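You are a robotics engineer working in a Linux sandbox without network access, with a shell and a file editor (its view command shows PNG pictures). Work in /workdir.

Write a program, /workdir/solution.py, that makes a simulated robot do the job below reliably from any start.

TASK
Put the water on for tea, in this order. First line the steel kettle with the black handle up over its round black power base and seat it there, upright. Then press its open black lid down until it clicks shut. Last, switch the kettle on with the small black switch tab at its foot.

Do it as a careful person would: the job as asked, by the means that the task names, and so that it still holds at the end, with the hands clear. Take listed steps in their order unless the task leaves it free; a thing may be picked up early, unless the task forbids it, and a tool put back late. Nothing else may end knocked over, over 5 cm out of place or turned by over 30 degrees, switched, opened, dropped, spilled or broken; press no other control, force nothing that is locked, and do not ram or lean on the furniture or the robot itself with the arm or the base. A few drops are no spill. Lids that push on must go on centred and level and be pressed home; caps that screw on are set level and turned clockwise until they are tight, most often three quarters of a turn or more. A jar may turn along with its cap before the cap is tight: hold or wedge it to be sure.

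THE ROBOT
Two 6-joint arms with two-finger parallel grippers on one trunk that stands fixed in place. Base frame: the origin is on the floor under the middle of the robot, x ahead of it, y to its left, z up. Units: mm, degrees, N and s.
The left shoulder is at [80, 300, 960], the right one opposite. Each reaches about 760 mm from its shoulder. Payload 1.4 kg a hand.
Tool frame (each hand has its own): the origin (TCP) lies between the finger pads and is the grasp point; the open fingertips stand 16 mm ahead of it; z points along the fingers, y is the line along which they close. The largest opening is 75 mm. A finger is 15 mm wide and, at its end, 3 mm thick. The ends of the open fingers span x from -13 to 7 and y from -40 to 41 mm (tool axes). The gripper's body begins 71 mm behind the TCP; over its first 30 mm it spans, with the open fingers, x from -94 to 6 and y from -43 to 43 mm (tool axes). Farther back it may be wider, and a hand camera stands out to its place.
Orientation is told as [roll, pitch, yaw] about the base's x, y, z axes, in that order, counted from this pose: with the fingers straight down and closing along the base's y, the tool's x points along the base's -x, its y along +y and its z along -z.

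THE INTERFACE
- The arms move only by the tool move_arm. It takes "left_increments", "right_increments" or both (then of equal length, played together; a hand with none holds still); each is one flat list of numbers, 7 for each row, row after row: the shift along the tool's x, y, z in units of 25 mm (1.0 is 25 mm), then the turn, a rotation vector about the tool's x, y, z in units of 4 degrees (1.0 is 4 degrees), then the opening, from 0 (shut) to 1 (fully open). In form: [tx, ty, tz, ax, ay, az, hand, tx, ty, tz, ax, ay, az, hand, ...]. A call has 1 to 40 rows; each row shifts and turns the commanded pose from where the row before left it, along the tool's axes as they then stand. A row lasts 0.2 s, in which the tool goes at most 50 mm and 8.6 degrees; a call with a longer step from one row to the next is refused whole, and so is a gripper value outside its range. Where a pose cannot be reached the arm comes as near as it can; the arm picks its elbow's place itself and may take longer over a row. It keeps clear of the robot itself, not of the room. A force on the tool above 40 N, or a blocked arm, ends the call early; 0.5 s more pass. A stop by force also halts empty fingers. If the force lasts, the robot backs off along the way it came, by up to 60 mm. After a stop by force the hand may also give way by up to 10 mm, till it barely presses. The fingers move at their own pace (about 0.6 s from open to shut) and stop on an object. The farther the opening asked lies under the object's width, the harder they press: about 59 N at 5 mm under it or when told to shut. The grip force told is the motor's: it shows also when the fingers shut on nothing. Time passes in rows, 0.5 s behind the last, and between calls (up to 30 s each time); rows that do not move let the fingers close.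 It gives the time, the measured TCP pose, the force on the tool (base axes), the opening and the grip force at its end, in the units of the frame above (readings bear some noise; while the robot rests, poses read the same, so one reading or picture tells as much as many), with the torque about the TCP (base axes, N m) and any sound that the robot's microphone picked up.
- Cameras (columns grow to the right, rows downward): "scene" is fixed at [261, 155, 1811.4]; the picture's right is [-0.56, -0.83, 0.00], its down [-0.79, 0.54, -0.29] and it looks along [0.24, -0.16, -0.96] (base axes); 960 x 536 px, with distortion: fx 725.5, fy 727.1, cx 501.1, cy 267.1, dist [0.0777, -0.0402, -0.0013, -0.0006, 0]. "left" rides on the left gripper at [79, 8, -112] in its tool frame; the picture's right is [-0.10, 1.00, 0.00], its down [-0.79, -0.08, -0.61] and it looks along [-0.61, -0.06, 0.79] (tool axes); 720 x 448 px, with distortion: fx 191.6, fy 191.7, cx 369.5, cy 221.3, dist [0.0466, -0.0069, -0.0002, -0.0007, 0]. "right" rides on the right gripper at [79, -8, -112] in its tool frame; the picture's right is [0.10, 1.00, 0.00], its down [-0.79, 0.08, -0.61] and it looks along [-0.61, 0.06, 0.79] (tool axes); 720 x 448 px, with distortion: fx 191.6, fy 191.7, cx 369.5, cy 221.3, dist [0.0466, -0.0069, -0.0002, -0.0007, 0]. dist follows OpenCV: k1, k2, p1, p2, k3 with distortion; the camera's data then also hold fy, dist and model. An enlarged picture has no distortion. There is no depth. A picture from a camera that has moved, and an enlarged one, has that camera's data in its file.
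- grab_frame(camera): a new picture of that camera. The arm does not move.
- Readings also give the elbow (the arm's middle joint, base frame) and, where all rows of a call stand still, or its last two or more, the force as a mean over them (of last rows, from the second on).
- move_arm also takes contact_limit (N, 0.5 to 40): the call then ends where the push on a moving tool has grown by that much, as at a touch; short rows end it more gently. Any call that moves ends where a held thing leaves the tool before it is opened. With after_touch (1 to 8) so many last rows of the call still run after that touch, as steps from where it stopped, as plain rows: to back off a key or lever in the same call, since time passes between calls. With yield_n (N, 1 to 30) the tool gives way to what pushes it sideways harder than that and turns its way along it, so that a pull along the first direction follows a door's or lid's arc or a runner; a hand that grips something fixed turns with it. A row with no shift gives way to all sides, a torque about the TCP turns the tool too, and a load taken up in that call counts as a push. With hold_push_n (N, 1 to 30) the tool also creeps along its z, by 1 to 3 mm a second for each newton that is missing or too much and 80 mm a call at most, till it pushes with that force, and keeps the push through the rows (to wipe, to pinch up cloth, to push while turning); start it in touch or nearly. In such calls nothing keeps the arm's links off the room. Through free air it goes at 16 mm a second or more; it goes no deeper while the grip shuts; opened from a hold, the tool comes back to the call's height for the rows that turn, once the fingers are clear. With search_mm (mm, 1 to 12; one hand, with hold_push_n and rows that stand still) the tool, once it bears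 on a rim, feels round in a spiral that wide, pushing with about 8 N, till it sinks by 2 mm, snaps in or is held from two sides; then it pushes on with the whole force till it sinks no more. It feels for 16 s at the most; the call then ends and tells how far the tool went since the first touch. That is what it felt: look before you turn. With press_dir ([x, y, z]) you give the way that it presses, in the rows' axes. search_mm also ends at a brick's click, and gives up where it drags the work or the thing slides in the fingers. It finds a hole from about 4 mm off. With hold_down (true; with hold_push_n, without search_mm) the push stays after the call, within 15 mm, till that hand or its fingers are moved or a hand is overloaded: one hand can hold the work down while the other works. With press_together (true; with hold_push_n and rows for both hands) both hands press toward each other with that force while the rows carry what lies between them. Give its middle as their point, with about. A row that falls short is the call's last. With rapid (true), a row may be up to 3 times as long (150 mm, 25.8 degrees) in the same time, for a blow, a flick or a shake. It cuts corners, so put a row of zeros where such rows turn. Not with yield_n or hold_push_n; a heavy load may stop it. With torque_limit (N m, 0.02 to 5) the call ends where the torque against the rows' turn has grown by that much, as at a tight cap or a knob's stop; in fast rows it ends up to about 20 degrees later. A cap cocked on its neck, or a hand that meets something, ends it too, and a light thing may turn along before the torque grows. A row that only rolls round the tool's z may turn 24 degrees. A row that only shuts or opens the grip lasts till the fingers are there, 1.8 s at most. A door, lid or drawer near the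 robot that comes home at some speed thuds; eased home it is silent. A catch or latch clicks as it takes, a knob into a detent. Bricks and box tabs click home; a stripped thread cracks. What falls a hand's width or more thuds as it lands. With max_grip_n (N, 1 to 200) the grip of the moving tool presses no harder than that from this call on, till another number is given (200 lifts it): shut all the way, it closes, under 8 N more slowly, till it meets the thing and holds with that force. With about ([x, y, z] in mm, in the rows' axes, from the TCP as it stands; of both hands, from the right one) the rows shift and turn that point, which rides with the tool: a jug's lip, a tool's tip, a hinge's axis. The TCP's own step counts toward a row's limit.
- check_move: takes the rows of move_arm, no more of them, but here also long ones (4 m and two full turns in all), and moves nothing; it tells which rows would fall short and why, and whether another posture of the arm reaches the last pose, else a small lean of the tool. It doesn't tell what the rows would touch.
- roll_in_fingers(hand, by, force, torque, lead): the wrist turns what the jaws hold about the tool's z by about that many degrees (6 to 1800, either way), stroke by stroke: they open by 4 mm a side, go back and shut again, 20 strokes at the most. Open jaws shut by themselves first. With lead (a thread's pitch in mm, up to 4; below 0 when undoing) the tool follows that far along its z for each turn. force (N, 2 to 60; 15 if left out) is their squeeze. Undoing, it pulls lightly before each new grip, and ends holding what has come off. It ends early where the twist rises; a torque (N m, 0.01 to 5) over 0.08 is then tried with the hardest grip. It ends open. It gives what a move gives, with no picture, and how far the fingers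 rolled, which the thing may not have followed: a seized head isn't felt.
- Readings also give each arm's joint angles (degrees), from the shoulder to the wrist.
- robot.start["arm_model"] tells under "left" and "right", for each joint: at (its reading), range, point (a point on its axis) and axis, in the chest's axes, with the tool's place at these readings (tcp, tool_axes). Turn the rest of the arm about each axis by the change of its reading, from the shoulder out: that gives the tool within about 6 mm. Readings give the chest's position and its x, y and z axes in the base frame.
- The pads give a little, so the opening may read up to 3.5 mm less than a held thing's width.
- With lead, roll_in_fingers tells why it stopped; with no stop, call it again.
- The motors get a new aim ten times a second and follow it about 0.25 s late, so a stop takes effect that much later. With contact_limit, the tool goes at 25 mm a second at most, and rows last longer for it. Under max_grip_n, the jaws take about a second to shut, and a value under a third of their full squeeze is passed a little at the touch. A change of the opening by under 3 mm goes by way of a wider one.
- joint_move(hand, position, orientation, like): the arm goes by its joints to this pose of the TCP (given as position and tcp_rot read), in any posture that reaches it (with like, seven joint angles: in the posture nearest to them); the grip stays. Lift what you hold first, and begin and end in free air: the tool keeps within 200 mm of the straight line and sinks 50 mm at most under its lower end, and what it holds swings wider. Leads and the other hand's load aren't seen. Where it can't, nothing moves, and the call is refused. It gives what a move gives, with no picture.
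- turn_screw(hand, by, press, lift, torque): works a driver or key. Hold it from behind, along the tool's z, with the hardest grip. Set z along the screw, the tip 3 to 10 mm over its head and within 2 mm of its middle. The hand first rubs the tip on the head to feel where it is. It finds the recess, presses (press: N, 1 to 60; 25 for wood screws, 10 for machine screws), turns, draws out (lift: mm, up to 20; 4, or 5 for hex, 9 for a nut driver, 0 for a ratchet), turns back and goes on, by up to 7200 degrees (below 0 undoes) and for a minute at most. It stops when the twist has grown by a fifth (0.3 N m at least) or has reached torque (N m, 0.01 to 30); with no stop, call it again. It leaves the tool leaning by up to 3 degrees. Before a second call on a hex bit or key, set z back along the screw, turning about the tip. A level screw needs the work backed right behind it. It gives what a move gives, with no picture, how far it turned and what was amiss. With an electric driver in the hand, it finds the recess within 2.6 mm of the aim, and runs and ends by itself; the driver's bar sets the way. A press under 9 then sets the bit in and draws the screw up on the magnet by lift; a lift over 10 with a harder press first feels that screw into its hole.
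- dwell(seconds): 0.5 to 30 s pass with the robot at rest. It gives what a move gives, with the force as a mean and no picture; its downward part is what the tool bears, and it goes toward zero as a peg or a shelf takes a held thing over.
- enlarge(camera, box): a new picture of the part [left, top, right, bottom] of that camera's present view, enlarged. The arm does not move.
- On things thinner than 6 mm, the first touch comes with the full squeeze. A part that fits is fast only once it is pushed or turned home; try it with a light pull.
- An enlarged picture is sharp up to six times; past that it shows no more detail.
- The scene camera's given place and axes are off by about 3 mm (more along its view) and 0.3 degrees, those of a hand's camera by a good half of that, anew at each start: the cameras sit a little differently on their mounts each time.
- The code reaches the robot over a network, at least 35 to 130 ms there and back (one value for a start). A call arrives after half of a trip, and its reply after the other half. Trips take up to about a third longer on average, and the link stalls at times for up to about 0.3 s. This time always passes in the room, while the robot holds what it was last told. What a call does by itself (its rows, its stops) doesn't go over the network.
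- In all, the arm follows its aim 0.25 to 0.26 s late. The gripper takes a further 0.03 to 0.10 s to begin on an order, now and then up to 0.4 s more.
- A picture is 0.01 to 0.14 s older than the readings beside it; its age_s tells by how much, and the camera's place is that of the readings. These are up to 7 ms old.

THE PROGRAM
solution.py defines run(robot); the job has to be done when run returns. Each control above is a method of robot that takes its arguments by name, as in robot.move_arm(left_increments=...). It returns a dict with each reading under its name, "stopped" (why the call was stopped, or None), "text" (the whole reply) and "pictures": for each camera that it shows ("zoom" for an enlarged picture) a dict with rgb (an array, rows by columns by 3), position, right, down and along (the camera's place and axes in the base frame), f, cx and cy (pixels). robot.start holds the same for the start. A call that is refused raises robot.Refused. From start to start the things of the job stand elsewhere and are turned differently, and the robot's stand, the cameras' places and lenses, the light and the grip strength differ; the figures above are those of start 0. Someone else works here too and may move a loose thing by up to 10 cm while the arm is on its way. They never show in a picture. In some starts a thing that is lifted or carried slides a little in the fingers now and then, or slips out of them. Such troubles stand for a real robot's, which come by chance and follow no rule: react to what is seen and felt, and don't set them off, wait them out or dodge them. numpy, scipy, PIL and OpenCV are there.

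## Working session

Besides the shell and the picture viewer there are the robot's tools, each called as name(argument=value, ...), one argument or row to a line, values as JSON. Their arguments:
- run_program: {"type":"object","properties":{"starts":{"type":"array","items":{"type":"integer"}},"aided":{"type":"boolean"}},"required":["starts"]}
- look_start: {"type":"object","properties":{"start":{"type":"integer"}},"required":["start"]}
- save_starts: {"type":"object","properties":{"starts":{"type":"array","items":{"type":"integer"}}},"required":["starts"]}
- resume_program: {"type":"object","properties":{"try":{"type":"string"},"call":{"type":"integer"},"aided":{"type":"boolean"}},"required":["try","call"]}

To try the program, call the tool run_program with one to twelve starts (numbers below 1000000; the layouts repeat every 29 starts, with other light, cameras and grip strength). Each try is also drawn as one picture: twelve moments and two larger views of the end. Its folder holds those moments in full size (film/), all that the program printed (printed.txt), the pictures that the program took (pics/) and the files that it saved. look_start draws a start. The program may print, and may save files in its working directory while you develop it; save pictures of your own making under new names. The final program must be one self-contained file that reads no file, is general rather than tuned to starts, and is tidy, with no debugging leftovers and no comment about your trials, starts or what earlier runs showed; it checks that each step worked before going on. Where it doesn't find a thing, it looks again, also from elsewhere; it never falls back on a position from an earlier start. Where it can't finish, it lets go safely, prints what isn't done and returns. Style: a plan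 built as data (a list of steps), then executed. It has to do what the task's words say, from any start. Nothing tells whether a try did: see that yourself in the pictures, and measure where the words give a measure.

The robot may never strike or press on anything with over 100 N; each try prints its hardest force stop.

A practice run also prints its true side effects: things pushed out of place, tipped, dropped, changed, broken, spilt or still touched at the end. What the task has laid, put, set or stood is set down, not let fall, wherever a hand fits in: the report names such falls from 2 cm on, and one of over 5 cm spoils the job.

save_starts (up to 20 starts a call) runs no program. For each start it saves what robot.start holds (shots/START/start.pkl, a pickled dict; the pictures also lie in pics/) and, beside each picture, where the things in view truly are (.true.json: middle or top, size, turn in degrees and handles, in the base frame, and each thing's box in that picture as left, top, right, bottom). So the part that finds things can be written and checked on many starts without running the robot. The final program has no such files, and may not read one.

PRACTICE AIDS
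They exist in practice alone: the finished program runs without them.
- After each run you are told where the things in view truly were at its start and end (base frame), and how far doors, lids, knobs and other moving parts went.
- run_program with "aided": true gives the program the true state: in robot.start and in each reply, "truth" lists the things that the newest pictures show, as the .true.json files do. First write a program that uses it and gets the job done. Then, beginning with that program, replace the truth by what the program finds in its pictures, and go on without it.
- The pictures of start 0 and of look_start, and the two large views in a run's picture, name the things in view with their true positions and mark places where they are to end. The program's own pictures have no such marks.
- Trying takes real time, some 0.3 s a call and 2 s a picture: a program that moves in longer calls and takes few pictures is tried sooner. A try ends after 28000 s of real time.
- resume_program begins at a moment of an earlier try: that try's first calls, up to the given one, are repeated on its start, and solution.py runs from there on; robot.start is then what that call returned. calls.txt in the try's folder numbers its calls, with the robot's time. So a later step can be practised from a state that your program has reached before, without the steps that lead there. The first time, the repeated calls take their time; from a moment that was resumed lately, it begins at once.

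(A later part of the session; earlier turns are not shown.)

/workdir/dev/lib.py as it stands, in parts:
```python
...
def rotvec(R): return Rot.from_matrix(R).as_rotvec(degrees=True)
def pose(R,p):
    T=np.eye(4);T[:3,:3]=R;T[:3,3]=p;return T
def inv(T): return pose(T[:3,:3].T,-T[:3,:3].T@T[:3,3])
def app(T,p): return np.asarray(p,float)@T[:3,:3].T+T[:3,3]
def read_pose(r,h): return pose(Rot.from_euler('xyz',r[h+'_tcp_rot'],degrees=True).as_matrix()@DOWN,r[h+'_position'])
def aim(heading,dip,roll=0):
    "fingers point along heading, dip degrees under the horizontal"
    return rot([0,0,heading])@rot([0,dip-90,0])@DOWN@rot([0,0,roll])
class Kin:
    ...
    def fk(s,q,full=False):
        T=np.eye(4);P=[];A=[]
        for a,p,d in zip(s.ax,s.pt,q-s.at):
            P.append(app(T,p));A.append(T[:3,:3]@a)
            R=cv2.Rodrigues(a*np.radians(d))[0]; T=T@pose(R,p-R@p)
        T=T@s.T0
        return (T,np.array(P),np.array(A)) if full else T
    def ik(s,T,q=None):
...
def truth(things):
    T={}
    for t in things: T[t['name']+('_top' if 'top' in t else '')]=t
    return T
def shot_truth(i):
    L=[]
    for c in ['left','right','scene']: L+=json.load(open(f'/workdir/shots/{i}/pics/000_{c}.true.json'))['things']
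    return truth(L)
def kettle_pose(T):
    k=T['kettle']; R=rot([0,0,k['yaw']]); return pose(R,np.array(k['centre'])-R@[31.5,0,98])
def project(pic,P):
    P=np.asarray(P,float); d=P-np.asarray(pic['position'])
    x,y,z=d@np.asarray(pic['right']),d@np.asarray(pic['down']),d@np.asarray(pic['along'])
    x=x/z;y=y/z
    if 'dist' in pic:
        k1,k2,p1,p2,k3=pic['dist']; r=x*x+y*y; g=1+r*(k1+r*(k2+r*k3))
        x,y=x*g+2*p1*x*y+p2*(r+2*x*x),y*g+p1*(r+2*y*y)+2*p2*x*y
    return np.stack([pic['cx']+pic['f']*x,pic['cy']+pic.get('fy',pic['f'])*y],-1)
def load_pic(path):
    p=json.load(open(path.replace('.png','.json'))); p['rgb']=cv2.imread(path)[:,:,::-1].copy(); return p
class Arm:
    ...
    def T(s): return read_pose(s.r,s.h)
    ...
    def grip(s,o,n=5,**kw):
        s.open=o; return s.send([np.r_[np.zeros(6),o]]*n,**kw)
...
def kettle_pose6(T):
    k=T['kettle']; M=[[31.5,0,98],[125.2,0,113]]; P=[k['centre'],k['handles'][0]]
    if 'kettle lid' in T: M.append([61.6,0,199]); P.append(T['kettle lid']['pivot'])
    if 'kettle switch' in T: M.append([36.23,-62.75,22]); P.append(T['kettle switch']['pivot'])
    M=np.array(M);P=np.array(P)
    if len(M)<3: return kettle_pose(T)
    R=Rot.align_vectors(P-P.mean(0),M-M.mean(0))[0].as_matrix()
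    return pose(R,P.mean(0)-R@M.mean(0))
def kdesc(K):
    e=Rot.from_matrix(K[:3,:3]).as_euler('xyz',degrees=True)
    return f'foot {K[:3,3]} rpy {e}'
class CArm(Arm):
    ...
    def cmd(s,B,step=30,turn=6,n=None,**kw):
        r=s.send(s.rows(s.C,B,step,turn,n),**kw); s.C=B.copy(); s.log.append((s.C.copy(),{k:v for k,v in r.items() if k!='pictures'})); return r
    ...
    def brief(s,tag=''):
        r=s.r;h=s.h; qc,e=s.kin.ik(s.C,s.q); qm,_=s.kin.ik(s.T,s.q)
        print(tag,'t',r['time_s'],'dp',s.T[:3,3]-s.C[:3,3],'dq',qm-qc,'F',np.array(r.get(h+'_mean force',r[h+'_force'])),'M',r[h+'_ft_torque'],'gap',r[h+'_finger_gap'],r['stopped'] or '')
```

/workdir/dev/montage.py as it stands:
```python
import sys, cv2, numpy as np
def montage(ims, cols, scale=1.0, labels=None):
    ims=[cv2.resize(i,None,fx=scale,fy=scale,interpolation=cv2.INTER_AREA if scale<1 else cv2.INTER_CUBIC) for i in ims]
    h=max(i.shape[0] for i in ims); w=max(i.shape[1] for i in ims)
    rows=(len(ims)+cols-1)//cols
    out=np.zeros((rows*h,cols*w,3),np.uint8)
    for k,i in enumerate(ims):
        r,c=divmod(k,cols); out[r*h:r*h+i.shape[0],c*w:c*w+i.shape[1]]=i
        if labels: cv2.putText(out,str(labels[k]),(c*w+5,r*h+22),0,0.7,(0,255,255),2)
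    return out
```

run_program(
  starts=[1],
  aided=true,
)

```text
start 1: the program ran to its end; ended at 25 s after 23 calls; force stops 0; side effects: kettle is still touched; picture: runs/004_start1/film.png
truly, at the start (base frame, mm): kettle middle [494.0, -86.0, 858.0], turned -135.0 degrees; kettle base top [718.0, 118.0, 777.0], turned 172.0 degrees; kettle lid middle [479.0, -102.0, 1016.0], turned to 81.8 degrees (shut 0.0, open 82.0); kettle switch middle [409.0, -35.0, 782.0], turned to 0.0 degrees (shut 0.0, open 14.0); gym card middle [612.0, -216.0, 761.0], turned -130.0 degrees; library card middle [665.0, -269.0, 761.0], turned -135.0 degrees; kettle base middle [718.0, 118.0, 771.0], turned -98.0 degrees; old drive middle [799.0, -389.0, 765.0], turned -50.0 degrees
truly, at the end (base frame, mm): kettle middle [459.0, -103.0, 876.0], turned -138.0 degrees; kettle base top [718.0, 118.0, 777.0], turned 172.0 degrees; kettle lid middle [471.0, -106.0, 1035.0], turned to 81.7 degrees (shut 0.0, open 82.0); kettle switch middle [364.0, -53.0, 811.0], turned to -0.0 degrees (shut 0.0, open 14.0); gym card middle [612.0, -216.0, 761.0], turned -130.0 degrees; library card middle [665.0, -269.0, 761.0], turned -135.0 degrees; kettle base middle [718.0, 118.0, 771.0], turned -98.0 degrees; card shredder middle [834.0, -156.0, 860.0], turned -45.0 degrees; card shredder power button middle [822.0, -252.0, 930.0], slid to -0.0 (shut 0.0, open 2.0)
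truly, parts that move: kettle lid turns from 0 (shut) to 82 (open) degrees: 81.8 at the start, 81.7 to 81.9 on the way, 81.7 at the end; kettle switch turns from 0 (shut) to 14 (open) degrees: 0 at the start, 0 to 0 on the way, -0 at the end; card shredder power button slides from 0 (shut) to 2 (open) mm: -0 at the start, -0 to -0 on the way, -0 at the end
py [  -0.8   -0.4 -136.7] | tcp in kettle [102.8   4.2 135.4] [ 0.6 -1.  -0.1]
lift6 t 14.4 dp [-15.2 -10.3 -44.5] dq [ 0.2  2.7  1.1  5.5  2.6 -2.3] F [ 6.6  1.4 -8.4] M [-0.38, -0.04, -0.01] gap 21.4 
      foot [499.6 -70.4 761.9] rpy [  -1.3   -0.7 -137. ] | tcp in kettle [102.9   4.1 135.5] [ 0.8 -0.7 -0.2]
lift7 t 15.4 dp [-16.9 -10.3 -48.8] dq [ 0.3  2.9  1.2  6.4  2.9 -1.9] F [  5.    1.8 -10. ] M [-0.31, -0.12, 0.01] gap 21.4 
      foot [495.1 -72.3 763.5] rpy [  -1.9   -1.6 -137.4] | tcp in kettle [101.8   4.  136. ] [ 1.   0.5 -0.4]
lift8 t 16.4 dp [-18.7 -11.3 -53.8] dq [ 0.2  3.   1.5  6.9  2.9 -1.9] F [ 4.9  2.7 -9.8] M [-0.35, -0.11, -0.05] gap 21.4 
      foot [490.6 -74.8 764.7] rpy [  -2.2   -2.6 -137.6] | tcp in kettle [101.    4.  136.3] [ 1.   1.8 -0.6]
lift9 t 17.4 dp [-22.4 -11.7 -57.7] dq [ 0.3  2.8  2.4  6.6  2.9 -1.7] F [  1.9   1.4 -10.9] M [-0.25, -0.07, -0.04] gap 21.4 
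      foot [482.9 -78.  766.3] rpy [  -2.7   -4.2 -137.9] | tcp in kettle [100.2   4.3 136.4] [ 1.3  3.1 -0.4]
lift10 t 18.3 dp [-23.5 -12.  -61.1] dq [ 0.2  3.   2.7  6.7  2.7 -1.5] F [ -0.2   1.3 -13. ] M [-0.27, -0.1, -0.09] gap 21.6 
      foot [478.  -80.2 768.5] rpy [  -3.2   -5.5 -137.9] | tcp in kettle [ 99.4   4.1 137. ] [ 1.4  3.9 -0.4]
lift11 t 19.3 dp [-24.3 -12.1 -63.6] dq [ 0.2  3.1  2.9  6.8  2.7 -1.4] F [  0.9   1.8 -11.9] M [-0.32, -0.09, -0.03] gap 21.6 
      foot [472.3 -84.5 770.8] rpy [  -3.2   -7.6 -137.8] | tcp in kettle [ 98.4   4.1 137.2] [ 1.5  5.7 -0.7]
lift12 t 20.3 dp [-25.  -12.3 -65.4] dq [ 0.2  3.   3.   7.1  2.7 -1.2] F [  1.1   1.8 -15.2] M [-0.27, -0.16, -0.07] gap 21.6 
      foot [465.2 -88.7 773.1] rpy [  -3.7   -9.9 -137.9] | tcp in kettle [ 97.1   4.2 138.4] [ 1.6  7.6 -0.4]
hold t 21.8 dp [-25.1 -12.2 -65.1] dq [ 0.1  3.   2.9  7.4  2.6 -1.3] F [  1.    1.3 -12.5] M [-0.24, -0.08, -0.04] gap 21.6 
      foot [465.  -89.4 773.7] rpy [  -3.6  -10.1 -137.9] | tcp in kettle [ 97.    4.  137.8] [ 1.8  7.7 -0.5]
hold t 23.4 dp [-25.  -12.2 -64.9] dq [ 0.1  3.   2.8  7.5  2.6 -1.3] F [  0.8   1.2 -11.9] M [-0.25, -0.06, -0.03] gap 21.6 
      foot [465.  -89.4 773.7] rpy [  -3.6  -10.1 -137.9] | tcp in kettle [ 97.   4. 138.] [ 1.8  7.7 -0.5]
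hold t 25.0 dp [-25.2 -12.  -64.8] dq [ 0.2  3.   3.   7.3  2.6 -1.2] F [  0.8   1.1 -11.9] M [-0.23, -0.05, -0.06] gap 21.6 
      foot [465.2 -89.3 774.1] rpy [  -3.5  -10.  -137.8] | tcp in kettle [ 96.9   3.7 137.9] [ 1.7  7.7 -0.6]
foot [465.2 -89.3 774.1] rpy [  -3.5  -10.  -137.8]
```

```bash
cd /workdir; cat runs/004*/printed.txt
```

```text
pre t 3.3 dp [-0.2  0.4 -1.3] dq [ 0.2  0.3 -0.4  0.7  0.3  0.1] F [2.9 0.4 0.1] M [-0.01, 0.04, -0.07] gap 74.8 
foot [516.3 -63.7 760. ] rpy [   0.    0. -135.] foot [516.3 -63.7 760. ] rpy [   0.    0. -135.]
at t 6.3 dp [-3.6 -2.  -1.9] dq [-0.3 -0.4  0.4  0.9 -0.4 -0.3] F [-4.8 -2.2  1.9] M [-0.02, 0.09, 0.06] gap 74.8 
shut t 8.5 dp [-1.6 -2.3 -1.4] dq [-0.1 -0.3  0.2  0.7  0.4 -0.3] F [-3.7 -2.   1.5] M [0.04, -0.12, -0.05] gap 21.4 
foot [515.9 -63.3 760.2] rpy [   0.3    0.1 -135.4]
lift1 t 9.5 dp [-1.6 -2.5 -9.2] dq [ 0.1  0.9 -0.   0.9  0.7 -0.7] F [-1.2 -0.2 -2.4] M [0.13, -0.35, 0.04] gap 21.4 
      foot [515.9 -63.3 760.2] rpy [   0.3    0.1 -135.4] | tcp in kettle [102.6   2.7 133.8] [ 0.2 -0.6 -0.2]
lift2 t 10.5 dp [ -1.9  -4.3 -17. ] dq [ 0.   1.9 -0.   1.   1.2 -1. ] F [ 4.5  2.4 -4.4] M [-0.26, 0.18, 0.07] gap 21.4 
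      foot [514.5 -63.9 759.9] rpy [  -0.2   -0.1 -136. ] | tcp in kettle [103.1   4.1 134. ] [ 0.3 -0.3  0.2]
lift3 t 11.5 dp [ -5.1  -5.3 -24.5] dq [ 0.3  2.3  0.2  2.2  1.8 -1.5] F [ 6.2  3.3 -4.9] M [-0.28, 0.07, 0.06] gap 21.4 
      foot [512.3 -65.2 760. ] rpy [  -0.     0.  -136.2] | tcp in kettle [103.3   4.  134.5] [ 0.5 -0.8 -0.1]
lift4 t 12.5 dp [ -9.8  -7.4 -32.1] dq [ 0.3  2.3  0.7  3.4  2.3 -2. ] F [ 4.9  1.3 -9.5] M [-0.25, -0.33, -0.02] gap 21.4 
      foot [507.6 -67.3 760. ] rpy [  -0.     0.  -136.3] | tcp in kettle [103.3   4.2 134.9] [ 0.5 -1.2 -0.4]
lift5 t 13.4 dp [-12.3  -8.6 -38.1] dq [ 0.4  2.5  0.7  4.7  2.6 -2.2] F [ 4.5  2.3 -9.4] M [-0.29, -0.3, -0.04] gap 21.4 
      foot [503.2 -68.8 760.8] rpy [  -0.8   -0.4 -136.7] | tcp in kettle [102.8   4.2 135.4] [ 0.6 -1.  -0.1]
lift6 t 14.4 dp [-15.2 -10.3 -44.5] dq [ 0.2  2.7  1.1  5.5  2.6 -2.3] F [ 6.6  1.4 -8.4] M [-0.38, -0.04, -0.01] gap 21.4 
      foot [499.6 -70.4 761.9] rpy [  -1.3   -0.7 -137. ] | tcp in kettle [102.9   4.1 135.5] [ 0.8 -0.7 -0.2]
lift7 t 15.4 dp [-16.9 -10.3 -48.8] dq [ 0.3  2.9  1.2  6.4  2.9 -1.9] F [  5.    1.8 -10. ] M [-0.31, -0.12, 0.01] gap 21.4 
      foot [495.1 -72.3 763.5] rpy [  -1.9   -1.6 -137.4] | tcp in kettle [101.8   4.  136. ] [ 1.   0.5 -0.4]
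lift8 t 16.4 dp [-18.7 -11.3 -53.8] dq [ 0.2  3.   1.5  6.9  2.9 -1.9] F [ 4.9  2.7 -9.8] M [-0.35, -0.11, -0.05] gap 21.4 
      foot [490.6 -74.8 764.7] rpy [  -2.2   -2.6 -137.6] | tcp in kettle [101.    4.  136.3] [ 1.   1.8 -0.6]
lift9 t 17.4 dp [-22.4 -11.7 -57.7] dq [ 0.3  2.8  2.4  6.6  2.9 -1.7] F [  1.9   1.4 -10.9] M [-0.25, -0.07, -0.04] gap 21.4 
      foot [482.9 -78.  766.3] rpy [  -2.7   -4.2 -137.9] | tcp in kettle [100.2   4.3 136.4] [ 1.3  3.1 -0.4]
lift10 t 18.3 dp [-23.5 -12.  -61.1] dq [ 0.2  3.   2.7  6.7  2.7 -1.5] F [ -0.2   1.3 -13. ] M [-0.27, -0.1, -0.09] gap 21.6 
      foot [478.  -80.2 768.5] rpy [  -3.2   -5.5 -137.9] | tcp in kettle [ 99.4   4.1 137. ] [ 1.4  3.9 -0.4]
lift11 t 19.3 dp [-24.3 -12.1 -63.6] dq [ 0.2  3.1  2.9  6.8  2.7 -1.4] F [  0.9   1.8 -11.9] M [-0.32, -0.09, -0.03] gap 21.6 
      foot [472.3 -84.5 770.8] rpy [  -3.2   -7.6 -137.8] | tcp in kettle [ 98.4   4.1 137.2] [ 1.5  5.7 -0.7]
lift12 t 20.3 dp [-25.  -12.3 -65.4] dq [ 0.2  3.   3.   7.1  2.7 -1.2] F [  1.1   1.8 -15.2] M [-0.27, -0.16, -0.07] gap 21.6 
      foot [465.2 -88.7 773.1] rpy [  -3.7   -9.9 -137.9] | tcp in kettle [ 97.1   4.2 138.4] [ 1.6  7.6 -0.4]
hold t 21.8 dp [-25.1 -12.2 -65.1] dq [ 0.1  3.   2.9  7.4  2.6 -1.3] F [  1.    1.3 -12.5] M [-0.24, -0.08, -0.04] gap 21.6 
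      foot [465.  -89.4 773.7] rpy [  -3.6  -10.1 -137.9] | tcp in kettle [ 97.    4.  137.8] [ 1.8  7.7 -0.5]
hold t 23.4 dp [-25.  -12.2 -64.9] dq [ 0.1  3.   2.8  7.5  2.6 -1.3] F [  0.8   1.2 -11.9] M [-0.25, -0.06, -0.03] gap 21.6 
      foot [465.  -89.4 773.7] rpy [  -3.6  -10.1 -137.9] | tcp in kettle [ 97.   4. 138.] [ 1.8  7.7 -0.5]
hold t 25.0 dp [-25.2 -12.  -64.8] dq [ 0.2  3.   3.   7.3  2.6 -1.2] F [  0.8   1.1 -11.9] M [-0.23, -0.05, -0.06] gap 21.6 
      foot [465.2 -89.3 774.1] rpy [  -3.5  -10.  -137.8] | tcp in kettle [ 96.9   3.7 137.9] [ 1.7  7.7 -0.6]
foot [465.2 -89.3 774.1] rpy [  -3.5  -10.  -137.8]
```

```bash
cd /workdir; cat > dev/an1.py <<'E'
import sys,glob; sys.path.insert(0,'/workdir/dev')
from lib import *
np.set_printoptions(precision=2)
run=glob.glob(f'runs/{sys.argv[1]}*')[0]; h=sys.argv[2]
log=pickle.load(open(run+'/log.pkl','rb')); st=pickle.load(open(f"shots/{int(run.split('start')[1])%29}/start.pkl",'rb')); k=Kin(st,h)
for C,r in log:
    q=np.array(r[h+'_joint angles'])[k.k]; T=read_pose(r,h)
    F,P,A=k.fk(q,True); J=np.vstack([np.cross(A,F[:3,3]-P).T/1000,A.T])
    tau=J.T@np.r_[r.get(h+'_mean force',r[h+'_force']),r[h+'_ft_torque']]
    qc,_=k.ik(C,q); qm,_=k.ik(T,q)
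    print('dq',qm-qc,'tau',tau,'fkerr',(F[:3,3]-T[:3,3]).round(1),rotvec(F[:3,:3].T@T[:3,:3]).round(1))
E
python3 dev/an1.py 004 right
```

```text
dq [ 0.2   0.32 -0.4   0.74  0.31  0.1 ] tau [-0.22 -0.05 -0.78 -0.42  0.23 -0.03] fkerr [0.1 0.1 0.1] [-0.   0.1  0. ]
dq [ 0.17  0.22 -0.34  0.63  0.34  0.18] tau [-0.26 -0.13 -0.88 -0.42  0.21 -0.01] fkerr [0.  0.3 0.2] [0.  0.  0.1]
dq [-0.27 -0.42  0.39  0.85 -0.41 -0.33] tau [ 0.   -0.3   1.12  0.52 -0.28  0.1 ] fkerr [-0.1  0.1 -0. ] [-0.1 -0.  -0. ]
dq [ 0.06  0.89 -0.03  0.91  0.74 -0.73] tau [ 0.16  0.65  0.88  0.23 -0.06 -0.12] fkerr [ 0.  -0.   0.4] [-0.1  0.1 -0. ]
dq [ 0.01  1.91 -0.    1.03  1.19 -1.02] tau [ 0.26  1.63  0.18  0.29  0.28 -0.15] fkerr [0.1 0.4 0.6] [-0.1  0.   0.1]
dq [ 0.25  2.28  0.15  2.22  1.81 -1.49] tau [ 0.32  1.59 -0.36 -0.01  0.36 -0.25] fkerr [-0.2  0.3  0.3] [-0. -0. -0.]
dq [ 0.34  2.29  0.72  3.39  2.29 -2.05] tau [-0.31  3.03  1.43  0.64  0.77 -0.47] fkerr [-0.2  0.1 -0.5] [ 0.  -0.  -0.1]
dq [ 0.38  2.5   0.75  4.71  2.59 -2.25] tau [ 0.11  3.03  1.51  0.67  0.63 -0.43] fkerr [-0.  -0.2 -0. ] [-0.  0.  0.]
dq [ 0.24  2.72  1.1   5.53  2.64 -2.28] tau [-0.51  2.79  0.85  0.49  0.91 -0.43] fkerr [0.4 0.  0.5] [-0.1  0.   0.1]
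dq [ 0.33  2.86  1.15  6.39  2.88 -1.91] tau [-0.1   3.38  1.83  0.9   0.73 -0.39] fkerr [-0.3  0.  -0.3] [-0. -0.  0.]
dq [ 0.25  3.01  1.46  6.95  2.91 -1.95] tau [ 0.19  3.32  1.78  0.88  0.67 -0.36] fkerr [0.2 0.2 0. ] [-0.   0.1 -0. ]
dq [ 0.29  2.8   2.43  6.58  2.92 -1.67] tau [ 0.18  3.89  3.27  1.55  0.55 -0.23] fkerr [0.  0.1 0.3] [0.  0.1 0. ]
dq [ 0.18  3.03  2.66  6.67  2.71 -1.47] tau [ 0.41  4.72  4.7   2.17  0.51 -0.19] fkerr [ 0.1 -0.1  0.1] [-0.1  0.  -0. ]
dq [ 0.19  3.09  2.9   6.79  2.74 -1.38] tau [ 0.48  4.28  4.01  1.81  0.48 -0.25] fkerr [ 0.1 -0.1  0.3] [-0.  0. -0.]
dq [ 0.16  3.04  3.04  7.11  2.71 -1.25] tau [ 0.41  5.4   5.17  2.24  0.65 -0.27] fkerr [-0.1  0.3  0.3] [0.1 0.  0. ]
dq [ 0.15  3.02  2.88  7.42  2.62 -1.3 ] tau [ 0.28  4.48  4.28  1.88  0.56 -0.22] fkerr [-0.5  0.7 -0.3] [ 0.1 -0.   0. ]
dq [ 0.14  3.01  2.84  7.48  2.62 -1.3 ] tau [ 0.27  4.29  4.15  1.84  0.53 -0.21] fkerr [-0.5  0.7  0.2] [0.1 0.1 0.1]
dq [ 0.18  2.95  2.96  7.3   2.63 -1.25] tau [ 0.2   4.29  4.14  1.84  0.56 -0.18] fkerr [-0.4  0.6  0.1] [ 0.1 -0.  -0.1]
```

```bash
cd /workdir; cat > dev/side.py <<'E'
import sys,glob; sys.path.insert(0,'/workdir/dev')
from lib import *
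pic=load_pic('runs/003_start0/pics/003_zoom.png'); K=kettle_pose(shot_truth(0))
# rectify onto the handle plane
s=4
u,w=np.meshgrid(np.arange(-100,170,1/s),np.arange(230,-40,-1/s))
P=app(K,np.stack([u,0*u,w],-1)); px=project(pic,P).astype(np.float32)
im=cv2.remap(pic['rgb'][:,:,::-1],px[...,0],px[...,1],cv2.INTER_CUBIC)
im=(255*(im/255.)**0.7).astype(np.uint8)
for x in range(-100,170,20):
    cv2.line(im,((x+100)*s,0),((x+100)*s,im.shape[0]),(0,255,255) if x==0 else (255,128,0),1); cv2.putText(im,str(x),((x+100)*s+2,12),0,0.45,(0,0,255),1)
for z in range(-20,230,20):
    cv2.line(im,(0,(230-z)*s),(im.shape[1],(230-z)*s),(0,255,255) if z==0 else (255,128,0),1); cv2.putText(im,str(z),(2,(230-z)*s-2),0,0.45,(0,0,255),1)
cv2.imwrite('view/side.png',im)
print(app(inv(K),pic['position']))
E
python3 dev/side.py
```

```text
[  74.1 -307.2  160.4]
```

View /workdir/view/side.png

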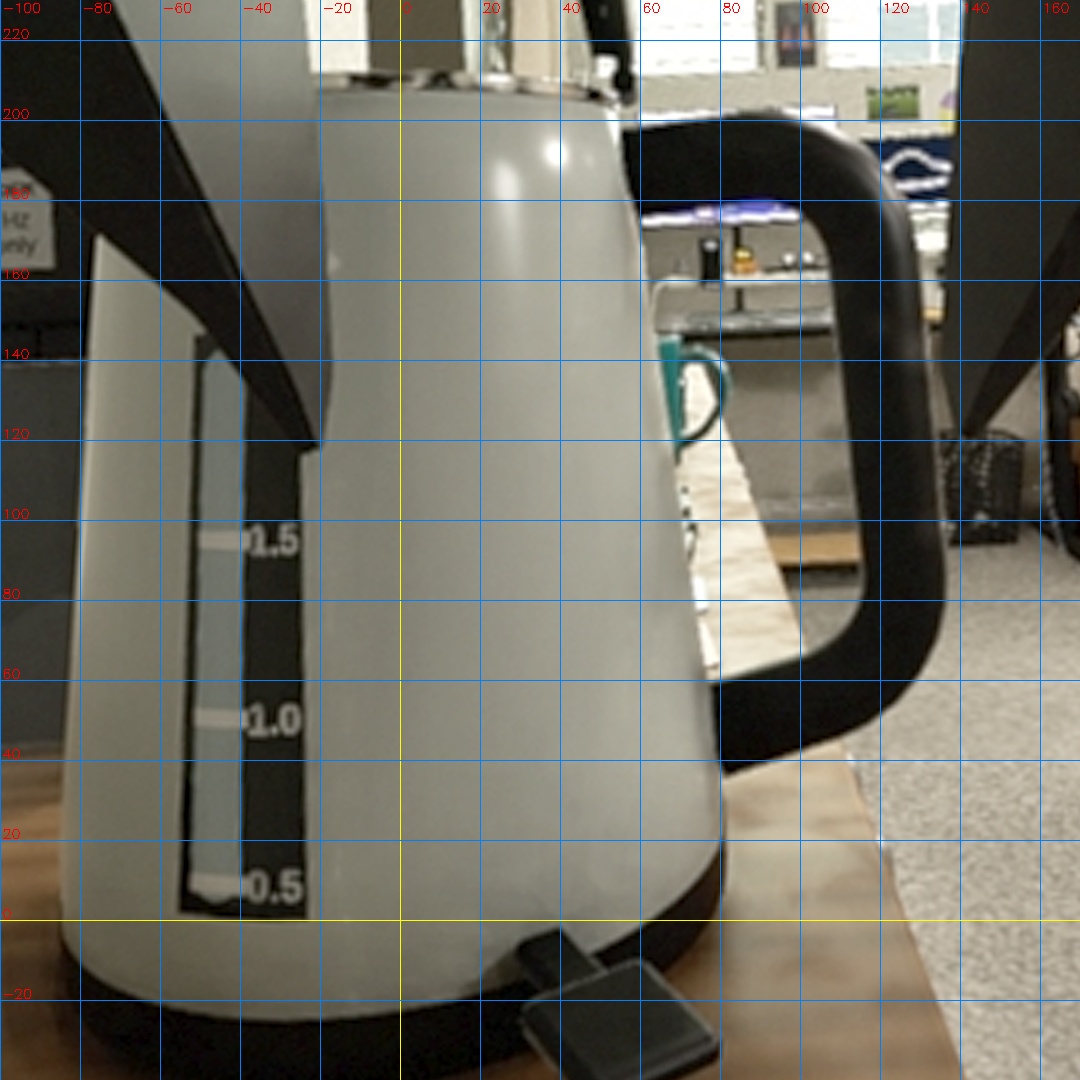

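```bash
cd /workdir; cat >> dev/lib.py <<'E'
KP=np.array([80,80,80,12,10,10.])
class LArm(CArm):
    def __init__(s,robot,h):
        super().__init__(robot,h); s.bias=np.zeros(6); s.weight=0; s.com=np.zeros(3); s.goal=s.T.copy()
    def sag(s,q):
        F,P,A=s.kin.fk(q,True); c=app(F,s.com)
        tau=(np.cross(A,c-P)@[0,0,-s.weight])/1000
        return np.degrees(tau/KP)
    def to(s,B,**kw):
        q,e=s.kin.ik(B,s.q); s.goal=B.copy()
        if e>1: print('unreachable',e)
        return s.cmd(s.kin.fk(q-s.sag(q)+s.bias),**kw)
    def trim(s,gain=0.8):
        qg,_=s.kin.ik(s.goal,s.q); qm,_=s.kin.ik(s.T,s.q); s.bias+=gain*(qg-qm)
        return s.to(s.goal,n=2)
    def err(s): return np.r_[s.T[:3,3]-s.goal[:3,3],rotvec(s.T[:3,:3]@s.goal[:3,:3].T)]
def up(T,d):
    T=T.copy();T[2,3]+=d;return T
def back(T,d): return T@pose(np.eye(3),[0,0,-d])
E
cat > solution.py <<'E'
import sys; sys.path.insert(0,'/workdir/dev')
from lib import *
def run(robot):
    a=LArm(robot,'right')
    robot.grab_frame(camera='scene')
    def kk(): return kettle_pose6(truth(a.r['truth']))
    for r_,z_,dip in [(86,180,5),(86,174,15),(88,168,25),(92,140,10),(125,113,10)]:
        print('=== grasp',r_,z_,dip)
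        g=pose(aim(180,dip),[r_,0,z_])
        K=kettle_pose(truth(a.r['truth'])); a.bias[:]=0
        a.to(back(K@g,90))
        K=kettle_pose(truth(a.r['truth'])); G=K@g
        a.to(back(G,90)); a.to(back(G,10),step=15); a.trim(); a.to(G); a.trim(); a.brief('at')
        a.grip(0,6); print('grip',a.r['right_gripper_force'],a.r['right_finger_gap'])
        g0=inv(kk())@a.T; print('tcp in kettle',g0[:3,3])
        def rep(tag):
            k=kk(); g1=inv(k)@a.T
            print(tag,'err',a.err(),kdesc(k),'| slip',g1[:3,3]-g0[:3,3],rotvec(g0[:3,:3].T@g1[:3,:3]),'F',np.array(a.r['right_force']),'M',a.r['right_ft_torque'],a.r['stopped'] or '')
        a.weight=11; a.com=app(inv(g),[5,0,80]); a.bias[:]=0
        a.to(G,n=8); rep('load')
        a.to(up(G,25),n=5); rep('up  ')
        a.trim(); rep('trim'); a.trim(); rep('trim')
        a.grip(0,10); rep('hold'); a.brief()
        robot.grab_frame(camera='right'); robot.grab_frame(camera='scene')
        a.to(G,n=5); a.weight=0; a.bias[:]=0; a.to(G,n=8); rep('down')
        a.grip(1,5); a.brief('open'); a.to(back(G,90),step=15)
    pickle.dump(a.log,open('log.pkl','wb'))
E
```

```text
(no output)
```

run_program(
  starts=[1],
  aided=true,
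)

```text
start 1: the program crashed; ended at 106 s after 77 calls; force stops 0; side effects: spilled 84 ml or g; kettle was dropped, not set down; something was spilt; picture: runs/005_start1/film.png
truly, at the start (base frame, mm): kettle middle [494.0, -86.0, 858.0], turned -135.0 degrees; kettle base top [718.0, 118.0, 777.0], turned 172.0 degrees; kettle lid middle [479.0, -102.0, 1016.0], turned to 81.8 degrees (shut 0.0, open 82.0); kettle switch middle [409.0, -35.0, 782.0], turned to 0.0 degrees (shut 0.0, open 14.0); gym card middle [612.0, -216.0, 761.0], turned -130.0 degrees; library card middle [665.0, -269.0, 761.0], turned -135.0 degrees; kettle base middle [718.0, 118.0, 771.0], turned -98.0 degrees; old drive middle [799.0, -389.0, 765.0], turned -50.0 degrees
truly, at the end (base frame, mm): kettle middle [235.0, -261.0, 98.0], turned 171.0 degrees; kettle base top [718.0, 118.0, 777.0], turned 172.0 degrees; kettle lid middle [262.0, -266.0, 199.0], turned to -0.0 degrees (shut 0.0, open 82.0); kettle switch middle [227.0, -162.0, 22.0], turned to 0.0 degrees (shut 0.0, open 14.0); gym card middle [612.0, -216.0, 761.0], turned -130.0 degrees; library card middle [665.0, -269.0, 761.0], turned -135.0 degrees; kettle base middle [718.0, 118.0, 771.0], turned -98.0 degrees
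truly, parts that move: kettle lid turns from 0 (shut) to 82 (open) degrees: 81.8 at the start, -0 to 81.8 on the way, -0 at the end; kettle switch turns from 0 (shut) to 14 (open) degrees: 0 at the start, 0 to 0 on the way, 0 at the end; card shredder power button slides from 0 (shut) to 2 (open) mm: -0 at the start, -0 to -0 on the way, -0 at the end
 [-0.05, 0.21, -0.06] 
trim err [ 1.7  2.6 12.1  0.2 -2.8  1.8] foot [ 433.5 -165.4  776.4] rpy [   1.3  -13.7 -127.4] | slip [-8.   1.6  5.2] [ -0.6 -15.9  -0.9] F [ -0.9   0.4 -10.8] M [0.02, -0.07, -0.01] 
trim err [ 1.9  3.1 11.8  0.3 -2.5  1.5] foot [ 433.5 -164.6  776.5] rpy [   1.   -13.4 -127.6] | slip [-8.8  1.3  5.3] [ -0.4 -15.6  -1. ] F [ 0.7 -0.9 -5.6] M [0.1, 0.11, 0.12] 
hold err [ 1.9  2.9 11.8  0.3 -2.5  1.5] foot [ 433.5 -164.6  776.5] rpy [   1.   -13.4 -127.6] | slip [-8.7  1.4  5.3] [ -0.4 -15.6  -1. ] F [ 0.7 -0.7 -6.5] M [0.13, -0.01, 0.13] 
 t 94.2 dp [-16.5   2.6 -30.2] dq [-0.   0.9  1.6  6.1 -0.4  0.4] F [-0.2 -0.6 -5.9] M [0.13, -0.01, 0.13] gap 21.7 
down err [ 6.6  0.8 32.9  0.8 -7.3  2.3] foot [ 437.  -166.4  775.8] rpy [   2.2  -12.8 -124.9] | slip [-11.2   3.4   3. ] [  2.4 -18.1  -2.7] F [-8.3 -5.9 11.7] M [0.37, 0.11, 0.19] 
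open t 100.1 dp [-2.9  1.6  3.4] dq [-0.2 -0.6  0.2 -0.2 -1.3  0.4] F [-2.  -2.4  1. ] M [0.07, -0.08, 0.1] gap 74.9 
=== grasp 125 113 10
unreachable 117.8654888296013
unreachable 495.5974146755165
unreachable 565.9154525113743
unreachable 586.3691428032965
Traceback (most recent call last):
  File "solution.py", line 13, in run
    a.to(back(G,90)); a.to(back(G,10),step=15); a.trim(); a.to(G); a.trim(); a.brief('at')
                                                ~~~~~~^^
  File "/workdir/dev/lib.py", line 125, in trim
    return s.to(s.goal,n=2)
           ~~~~^^^^^^^^^^^^
  File "/workdir/dev/lib.py", line 122, in to
    return s.cmd(s.kin.fk(q-s.sag(q)+s.bias),**kw)
           ~~~~~^^^^^^^^^^^^^^^^^^^^^^^^^^^^^^^^^^
  File "/workdir/dev/lib.py", line 105, in cmd
    r=s.send(s.rows(s.C,B,step,turn,n),**kw); s.C=B.copy(); s.log.append((s.C.copy(),{k:v for k,v in r.items() if k!='pictures'})); return r
  File "/workdir/dev/lib.py", line 78, in send
    s.r=s.robot.move_arm(**{s.h+'_increments':[float(x) for x in np.ravel(rows[i:i+40])]},**kw)
        ~~~~~~~~~~~~~~~~^^^^^^^^^^^^^^^^^^^^^^^^^^^^^^^^^^^^^^^^^^^^^^^^^^^^^^^^^^^^^^^^^^^^^^^
Refused: row 1 steps farther than a row can; nothing moved
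```

```bash
cd /workdir; head -c 6500 runs/005*/printed.txt | tr -s ' '
```

```text
=== grasp 86 180 5
at t 9.4 dp [-1.9 -1.7 0.3] dq [-0.3 -0.6 0.3 0.7 -0.5 -0.5] F [-4.2 -0.8 4.4] M [-0.1, 0.12, -0.01] gap 74.8 
grip 52.5 23.1
tcp in kettle [ 85.2 4. 178.3]
load err [ 3.5 1.5 16.1 0.8 -3.4 0.4] foot [505.6 -73.8 766.8] rpy [ 0.9 -5.3 -135.3] | slip [-0.2 0.9 3.8] [ 0. -8.2 -0.8] F [ -2.4 -1.1 -10.2] M [0.0, 0.23, -0.04] 
up err [ 2.2 1.4 14.7 0.9 -3.4 0.6] foot [480.2 -97. 779.1] rpy [ 0.9 -15.2 -135.3] | slip [0.7 1.5 6.2] [ 0.1 -18.1 -0.9] F [ 0.6 -0.9 -13.9] M [0.0, 0.05, -0.05] 
trim err [ 2.8 1.3 14.8 0.9 -3.3 0.5] foot [480.2 -97.4 779.5] rpy [ 1. -15.3 -135.4] | slip [0.3 2.1 5.8] [ 0. -18.2 -0.7] F [ 1.2 0.4 -10.2] M [-0.04, -0.07, 0.0] 
trim err [ 3. 1.8 14.5 0.8 -3. 0.4] foot [480.2 -97. 780.1] rpy [ 0.9 -15.2 -135.3] | slip [-0.5 1.8 5.2] [ 0.2 -17.8 -0.6] F [-2.2 -0.4 -8. ] M [-0.02, 0.05, 0.04] 
hold err [ 3. 1.9 14.7 0.8 -3. 0.4] foot [480.2 -97. 780.1] rpy [ 0.9 -15.2 -135.3] | slip [-0.5 1.7 5.5] [ 0.2 -17.8 -0.6] F [-1.7 -0.4 -8.9] M [0.03, -0.14, 0.09] 
 t 19.9 dp [-12.5 -2.3 -66.9] dq [-0.1 2.6 2.9 7.5 -0.5 0.3] F [-1.3 -0.6 -8.5] M [0.03, -0.14, 0.09] gap 23.2 
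down err [ 4.2 3.7 37.1 2.3 -6.6 1. ] foot [480.7 -97.7 780.5] rpy [ 1.5 -16.1 -134.6] | slip [-0.7 2. 1.8] [ 0.7 -22.3 -1.4] F [-3.7 -2.6 6.7] M [0.07, 0.26, 0.06] 
open t 25.8 dp [ 3.7 -5.1 7.7] dq [-0.6 -1.1 -0.2 0.2 0.6 0. ] F [-1.2 -2. 2.4] M [0.01, 0.02, -0.06] gap 74.7 
=== grasp 86 174 15
at t 33.9 dp [-4.2 -1. -1.1] dq [-0.1 -0.7 0.8 0.3 -0.1 -0. ] F [-2.9 -1.1 1.6] M [0.01, 0.04, 0.02] gap 74.6 
grip 53.3 23.8
tcp in kettle [ 84.4 3.5 174.5]
load err [ 2.4 1.2 8.4 0.2 -1.9 0.5] foot [492.9 -92.6 762.1] rpy [ 0.4 -1.9 -129.5] | slip [0.1 0.6 3.1] [-0.8 -3.3 -0.8] F [ 1.6 0.8 -11.4] M [-0.2, 0.16, -0.1] 
up err [ 0.7 1.8 4.5 0.3 -1.4 0.8] foot [ 472.9 -112.2 773.1] rpy [ 0.1 -10. -129.4] | slip [-0.6 0.9 4. ] [ -1. -11.1 -0.8] F [ -2.2 0.9 -12.9] M [-0.17, 0.08, -0.08] 
trim err [ 0.1 1. 5.4 0.3 -1.2 0.7] foot [ 471.3 -113.5 773.6] rpy [ 0. -10.6 -129.6] | slip [0.4 1.4 3.6] [ -1.1 -11.7 -0.8] F [ 0.7 0.5 -10.9] M [-0.22, 0.19, -0.09] 
trim err [ 0.2 2.4 6. 0.4 -1. 0.8] foot [ 470.7 -113.9 773.7] rpy [ -0.1 -10.8 -129.7] | slip [-0.8 0.4 4.3] [ -1.3 -11.7 -0.8] F [ 0.2 -0.3 -12.6] M [-0.15, 0.08, 0.12] 
hold err [ 0.4 2.2 6. 0.3 -1. 0.7] foot [ 470.5 -113.7 773.9] rpy [ -0.1 -10.9 -129.5] | slip [-0.5 0.9 3.9] [ -1. -11.8 -0.7] F [ -0.4 -0.4 -11. ] M [-0.14, 0.02, 0.11] 
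 t 44.4 dp [-21.1 -6. -72.9] dq [-0. 2.7 3.2 10. 1.7 -0.1] F [ -0.7 -0.4 -11.3] M [-0.14, 0.02, 0.11] gap 23.8 
down err [ 5. 3.1 28.9 2.1 -4.8 1.4] foot [ 471.8 -114.3 775.5] rpy [ -0.2 -11.8 -128.9] | slip [-1.5 1.5 -0.4] [ -0.4 -16.4 -2.6] F [-6.7 -3.3 8.7] M [0.2, 0.13, 0.13] 
open t 50.2 dp [ 6.7 -6. 8.4] dq [-0.8 -0.6 -0.4 -0.7 0.6 -0. ] F [-0.1 -2.9 2.3] M [0.08, -0.08, 0.06] gap 74.9 
=== grasp 88 168 25
at t 58.4 dp [-1. -1. 4.4] dq [-0.3 -0.7 -0.2 1. -0.4 -0.2] F [-0.3 -0.1 1.6] M [0.0, 0.02, 0.01] gap 74.9 
grip 53.1 23.8
tcp in kettle [ 87.8 2.9 167.7]
load err [ 2.2 4. 9.5 1.6 -2.3 1.9] foot [ 480.1 -122. 763.5] rpy [ 0.7 -3. -117.5] | slip [-0.4 0.1 1.9] [-0.4 -5.7 -0.3] F [ 0.7 0.9 -12.3] M [-0.27, 0.13, -0.19] 
up err [ 0.3 4.8 5.2 1.7 -1.6 1.9] foot [ 464.2 -145.1 774.7] rpy [ 0.5 -11.4 -117.4] | slip [-2. 0.7 2.2] [ -0.4 -13.8 -0. ] F [ -0.2 0.3 -12.4] M [-0.28, 0.02, -0.05] 
trim err [-0.2 5.1 6.6 1.4 -1.1 1.6] foot [ 462.9 -146.8 775.6] rpy [ 0.3 -11.8 -117.9] | slip [-2.6 0.3 2.5] [ -0.6 -13.9 -0.1] F [ -0.1 0.6 -14.5] M [-0.06, -0.1, 0.13] 
trim err [ 0.4 2.9 6.3 1.5 -0.9 1.1] foot [ 461.6 -147.8 775.6] rpy [ -0.3 -12.3 -118.1] | slip [-1.2 1.1 1.5] [ -0.3 -14.2 -0.3] F [ 0.2 0.9 -11. ] M [-0.02, -0.02, 0.1] 
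hold err [ 0.4 2.9 6.4 1.4 -0.8 1. ] foot [ 461.6 -147.8 775.6] rpy [ -0.3 -12.3 -118.1] | slip [-1.2 1.1 1.6] [ -0.2 -14.1 -0.3] F [ 0.7 1.3 -11.4] M [-0.05, -0.03, 0.12] 
 t 68.9 dp [-17.5 -6.5 -50.7] dq [-0.1 3. 2.5 5.4 3.4 -0.2] F [ 0.3 1. -11.5] M [-0.05, -0.03, 0.12] gap 23.8 
down err [ 2.3 -0. 26.1 2.8 -2.3 1. ] foot [ 461.8 -147.5 774.7] rpy [ -1.1 -11.1 -117.6] | slip [-3.4 1.3 -1.4] [ 0.8 -14.9 -1.3] F [-6.7 -4.1 7.5] M [0.3, 0.1, 0.15] 
open t 74.8 dp [-2.4 0.5 6. ] dq [-0.2 -0.8 -0.3 1.3 -0.8 0.2] F [-3.2 -1.5 3.2] M [0.07, 0.03, 0.05] gap 74.9 
=== grasp 92 140 10
at t 83.7 dp [-3.6 0. -0.8] dq [-0.1 -0.4 0.7 -0. -0.2 0.1] F [-2. -1.6 0.9] M [0.01, 0.06, 0.05] gap 74.9 
grip 53.2 21.7
tcp in kettle [ 91.2 4.6 139.8]
load err [ 3.1 2.3 13.3 -0. -3.4 1.5] foot [ 455.6 -141.9 765.5] rpy [ 1.9 -3.9 -127.2] | slip [-3.4 0.8 2.3] [-0.3 -6.3 -0.8] F [ 0. 0.9 -11.3] M [-0.02, 0.07, -0.12] 
up err [ 0.8 3.2 12. 0.3 -2.9 1.8] foot [ 433.8 -164.6 776.5] rpy [ 1.4 -13.2 -127.7] | slip [-8.4 1.2 5.6] [ -0.8 -15.6 -1.1] F [-0.3 -0.3 -7.7] M [-0.05, 0.21, -0.06] 
trim err [ 1.7 2.6 12.1 0.2 -2.8 1.8] foot [ 433.5 -165.4 776.4] rpy [ 1.3 -13.7 -127.4] | slip [-8. 1.6 5.2] [ -0.6 -15.9 -0.9] F [ -0.9 0.4 -10.8] M [0.02, -0.07, -0.01] 
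trim err [ 1.9 3.1 11.8 0.3 -2.5 1.5] foot [ 433.5 -164.6 776.5] rpy [ 1. -13.4 -127.6] | slip [-8.8 1.3 5.3] [ -0.4 -15.6 -1. ] F [ 0.7 -0.9 -5.6] M [0.1, 0.11, 0.12] 
hold err [ 1.9 2.9 11.8 0.3 -2.5 1.5] foot [ 433.5 -164.6 776.5] rpy [ 1. -13.4 -127.6] | slip [-8.7 1.4 5.3] [ -0.4 -15.6 -1. ] F [ 0.7 -0.7 -6.5] M [0.13, -0.01, 0.13] 
 t 94.2 dp [-16.5 2.6 -30.2] dq [-0. 0.9 1.6 6.1 -0.4 0.4] F [-0.2 -0.6 -5.9] M [0.13, -0.01, 0.13] gap 21.7 
down err [ 6.6 0.8 32.9 0.8 -7.3 2.3] foot [ 437. -166.4 775.8] rpy [ 2.2 -12.8 -124.9] | slip [-11.2 3.4 3. ] [ 2.4 -18.1 -2.7] F [-8.3 -5.9 11.7] M [0.37, 0.11, 0.19] 
open t 100.1 dp [-2.9 1.6 3.4] dq [-0.2 -0.6 0.2 -0.2 -1.3 0.4] F [-2. -2.4 1. ] M [0.07, -0.08, 0.1] gap 74.9 
=== grasp 125 113 10
unreachable 117.8654888296013
unreachable 495.5974146755165
unreachable 565.9154525113743
unreachable 586.3691428032965
Traceback (most recent call last):
 File "solution.py", line 13, in run
 a.to(back(G,90)); 
```

```bash
cd /workdir; cat > solution.py <<'E'
import sys; sys.path.insert(0,'/workdir/dev')
from lib import *
def run(robot):
    l=LArm(robot,'left'); a=LArm(robot,'right')
    # hands placed so that the scene camera sees their profile
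    a.to(pose(aim(20,10,-90),[430,-200,1180]))
    l.to(pose(aim(-20,10,0),[430,150,1180]))
    sc=robot.start['pictures']['scene']
    out=[]
    for op in (1,0):
        a.grip(op); l.grip(op)
        for arm in (a,l):
            c=project(sc,app(arm.T,[-20,0,-70]))
            r=robot.enlarge(camera='scene',box=[int(max(0,c[0]-150)),int(max(0,c[1]-130)),int(c[0]+150),int(min(535,c[1]+130))])
            out.append((arm.T,r['pictures']['zoom']))
    pickle.dump(out,open('hands.pkl','wb'))
E
```

```text
(no output)
```

run_program(
  starts=[8],
  aided=true,
)

```text
start 8: the program ran to its end; ended at 16 s after 10 calls; force stops 0; side effects: none; picture: runs/006_start8/film.png
truly, at the start (base frame, mm): kettle middle [555.0, -76.0, 858.0], turned -135.0 degrees; kettle base top [723.0, 160.0, 777.0], turned 48.0 degrees; kettle lid middle [540.0, -92.0, 1016.0], turned to 81.8 degrees (shut 0.0, open 82.0); kettle switch middle [469.0, -25.0, 782.0], turned to 0.0 degrees (shut 0.0, open 14.0); gym card middle [672.0, -206.0, 761.0], turned -130.0 degrees; library card middle [725.0, -259.0, 761.0], turned -135.0 degrees; kettle base middle [723.0, 160.0, 771.0], turned 138.0 degrees; old drive middle [799.0, -318.0, 765.0], turned -50.0 degrees; card shredder power button middle [822.0, -182.0, 930.0], slid to -0.0 (shut 0.0, open 2.0)
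truly, at the end (base frame, mm): kettle middle [555.0, -76.0, 858.0], turned -135.0 degrees; kettle base top [723.0, 160.0, 777.0], turned 48.0 degrees; kettle lid middle [540.0, -92.0, 1016.0], turned to 81.8 degrees (shut 0.0, open 82.0); kettle switch middle [469.0, -25.0, 782.0], turned to 0.0 degrees (shut 0.0, open 14.0); card shredder power button middle [822.0, -182.0, 930.0], slid to -0.0 (shut 0.0, open 2.0)
truly, parts that move: kettle lid turns from 0 (shut) to 82 (open) degrees: 81.8 at the start, 81.8 to 81.8 on the way, 81.8 at the end; kettle switch turns from 0 (shut) to 14 (open) degrees: 0 at the start, 0 to 0 on the way, 0 at the end; card shredder power button slides from 0 (shut) to 2 (open) mm: -0 at the start, -0 to -0 on the way, -0 at the end
```

```bash
cd /workdir; cat > dev/hand.py <<'E'
import sys,glob; sys.path.insert(0,'/workdir/dev')
from lib import *
from montage import montage
out=pickle.load(open(glob.glob('runs/006*/hands.pkl')[0],'rb'))
ims=[];s=2.5
for k,(T,pic) in enumerate(out):
    u,w=np.meshgrid(np.arange(-230,40,1/s),np.arange(-120,120,1/s))
    P=np.stack([w,0*u,u],-1) if k%2==0 else np.stack([0*u-20,w,u],-1)
    px=project(pic,app(T,P)).astype(np.float32)
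    im=cv2.remap(pic['rgb'][:,:,::-1].copy(),px[...,0],px[...,1],cv2.INTER_CUBIC)
    im=(255*(im/255.)**0.5).astype(np.uint8)
    for x in range(-220,40,20):
        X=int((x+230)*s); cv2.line(im,(X,0),(X,im.shape[0]),(0,255,255) if x==0 else (255,128,0),1); cv2.putText(im,str(x),(X+2,12),0,0.4,(0,0,255),1)
    for z in range(-100,120,20):
        Y=int((z+120)*s); cv2.line(im,(0,Y),(im.shape[1],Y),(0,255,255) if z==0 else (255,128,0),1); cv2.putText(im,str(z),(2,Y-2),0,0.4,(0,0,255),1)
    ims.append(im); print(app(inv(T),pic['position']))
cv2.imwrite('view/hand.png',montage(ims,2))
E
python3 dev/hand.py
```

```text
[ -163.6 -1012.6  -184.9]
[-1015.2  -212.1  -165.1]
[ -158.1 -1013.4  -182.5]
[-1016.5  -207.5  -161.5]
```

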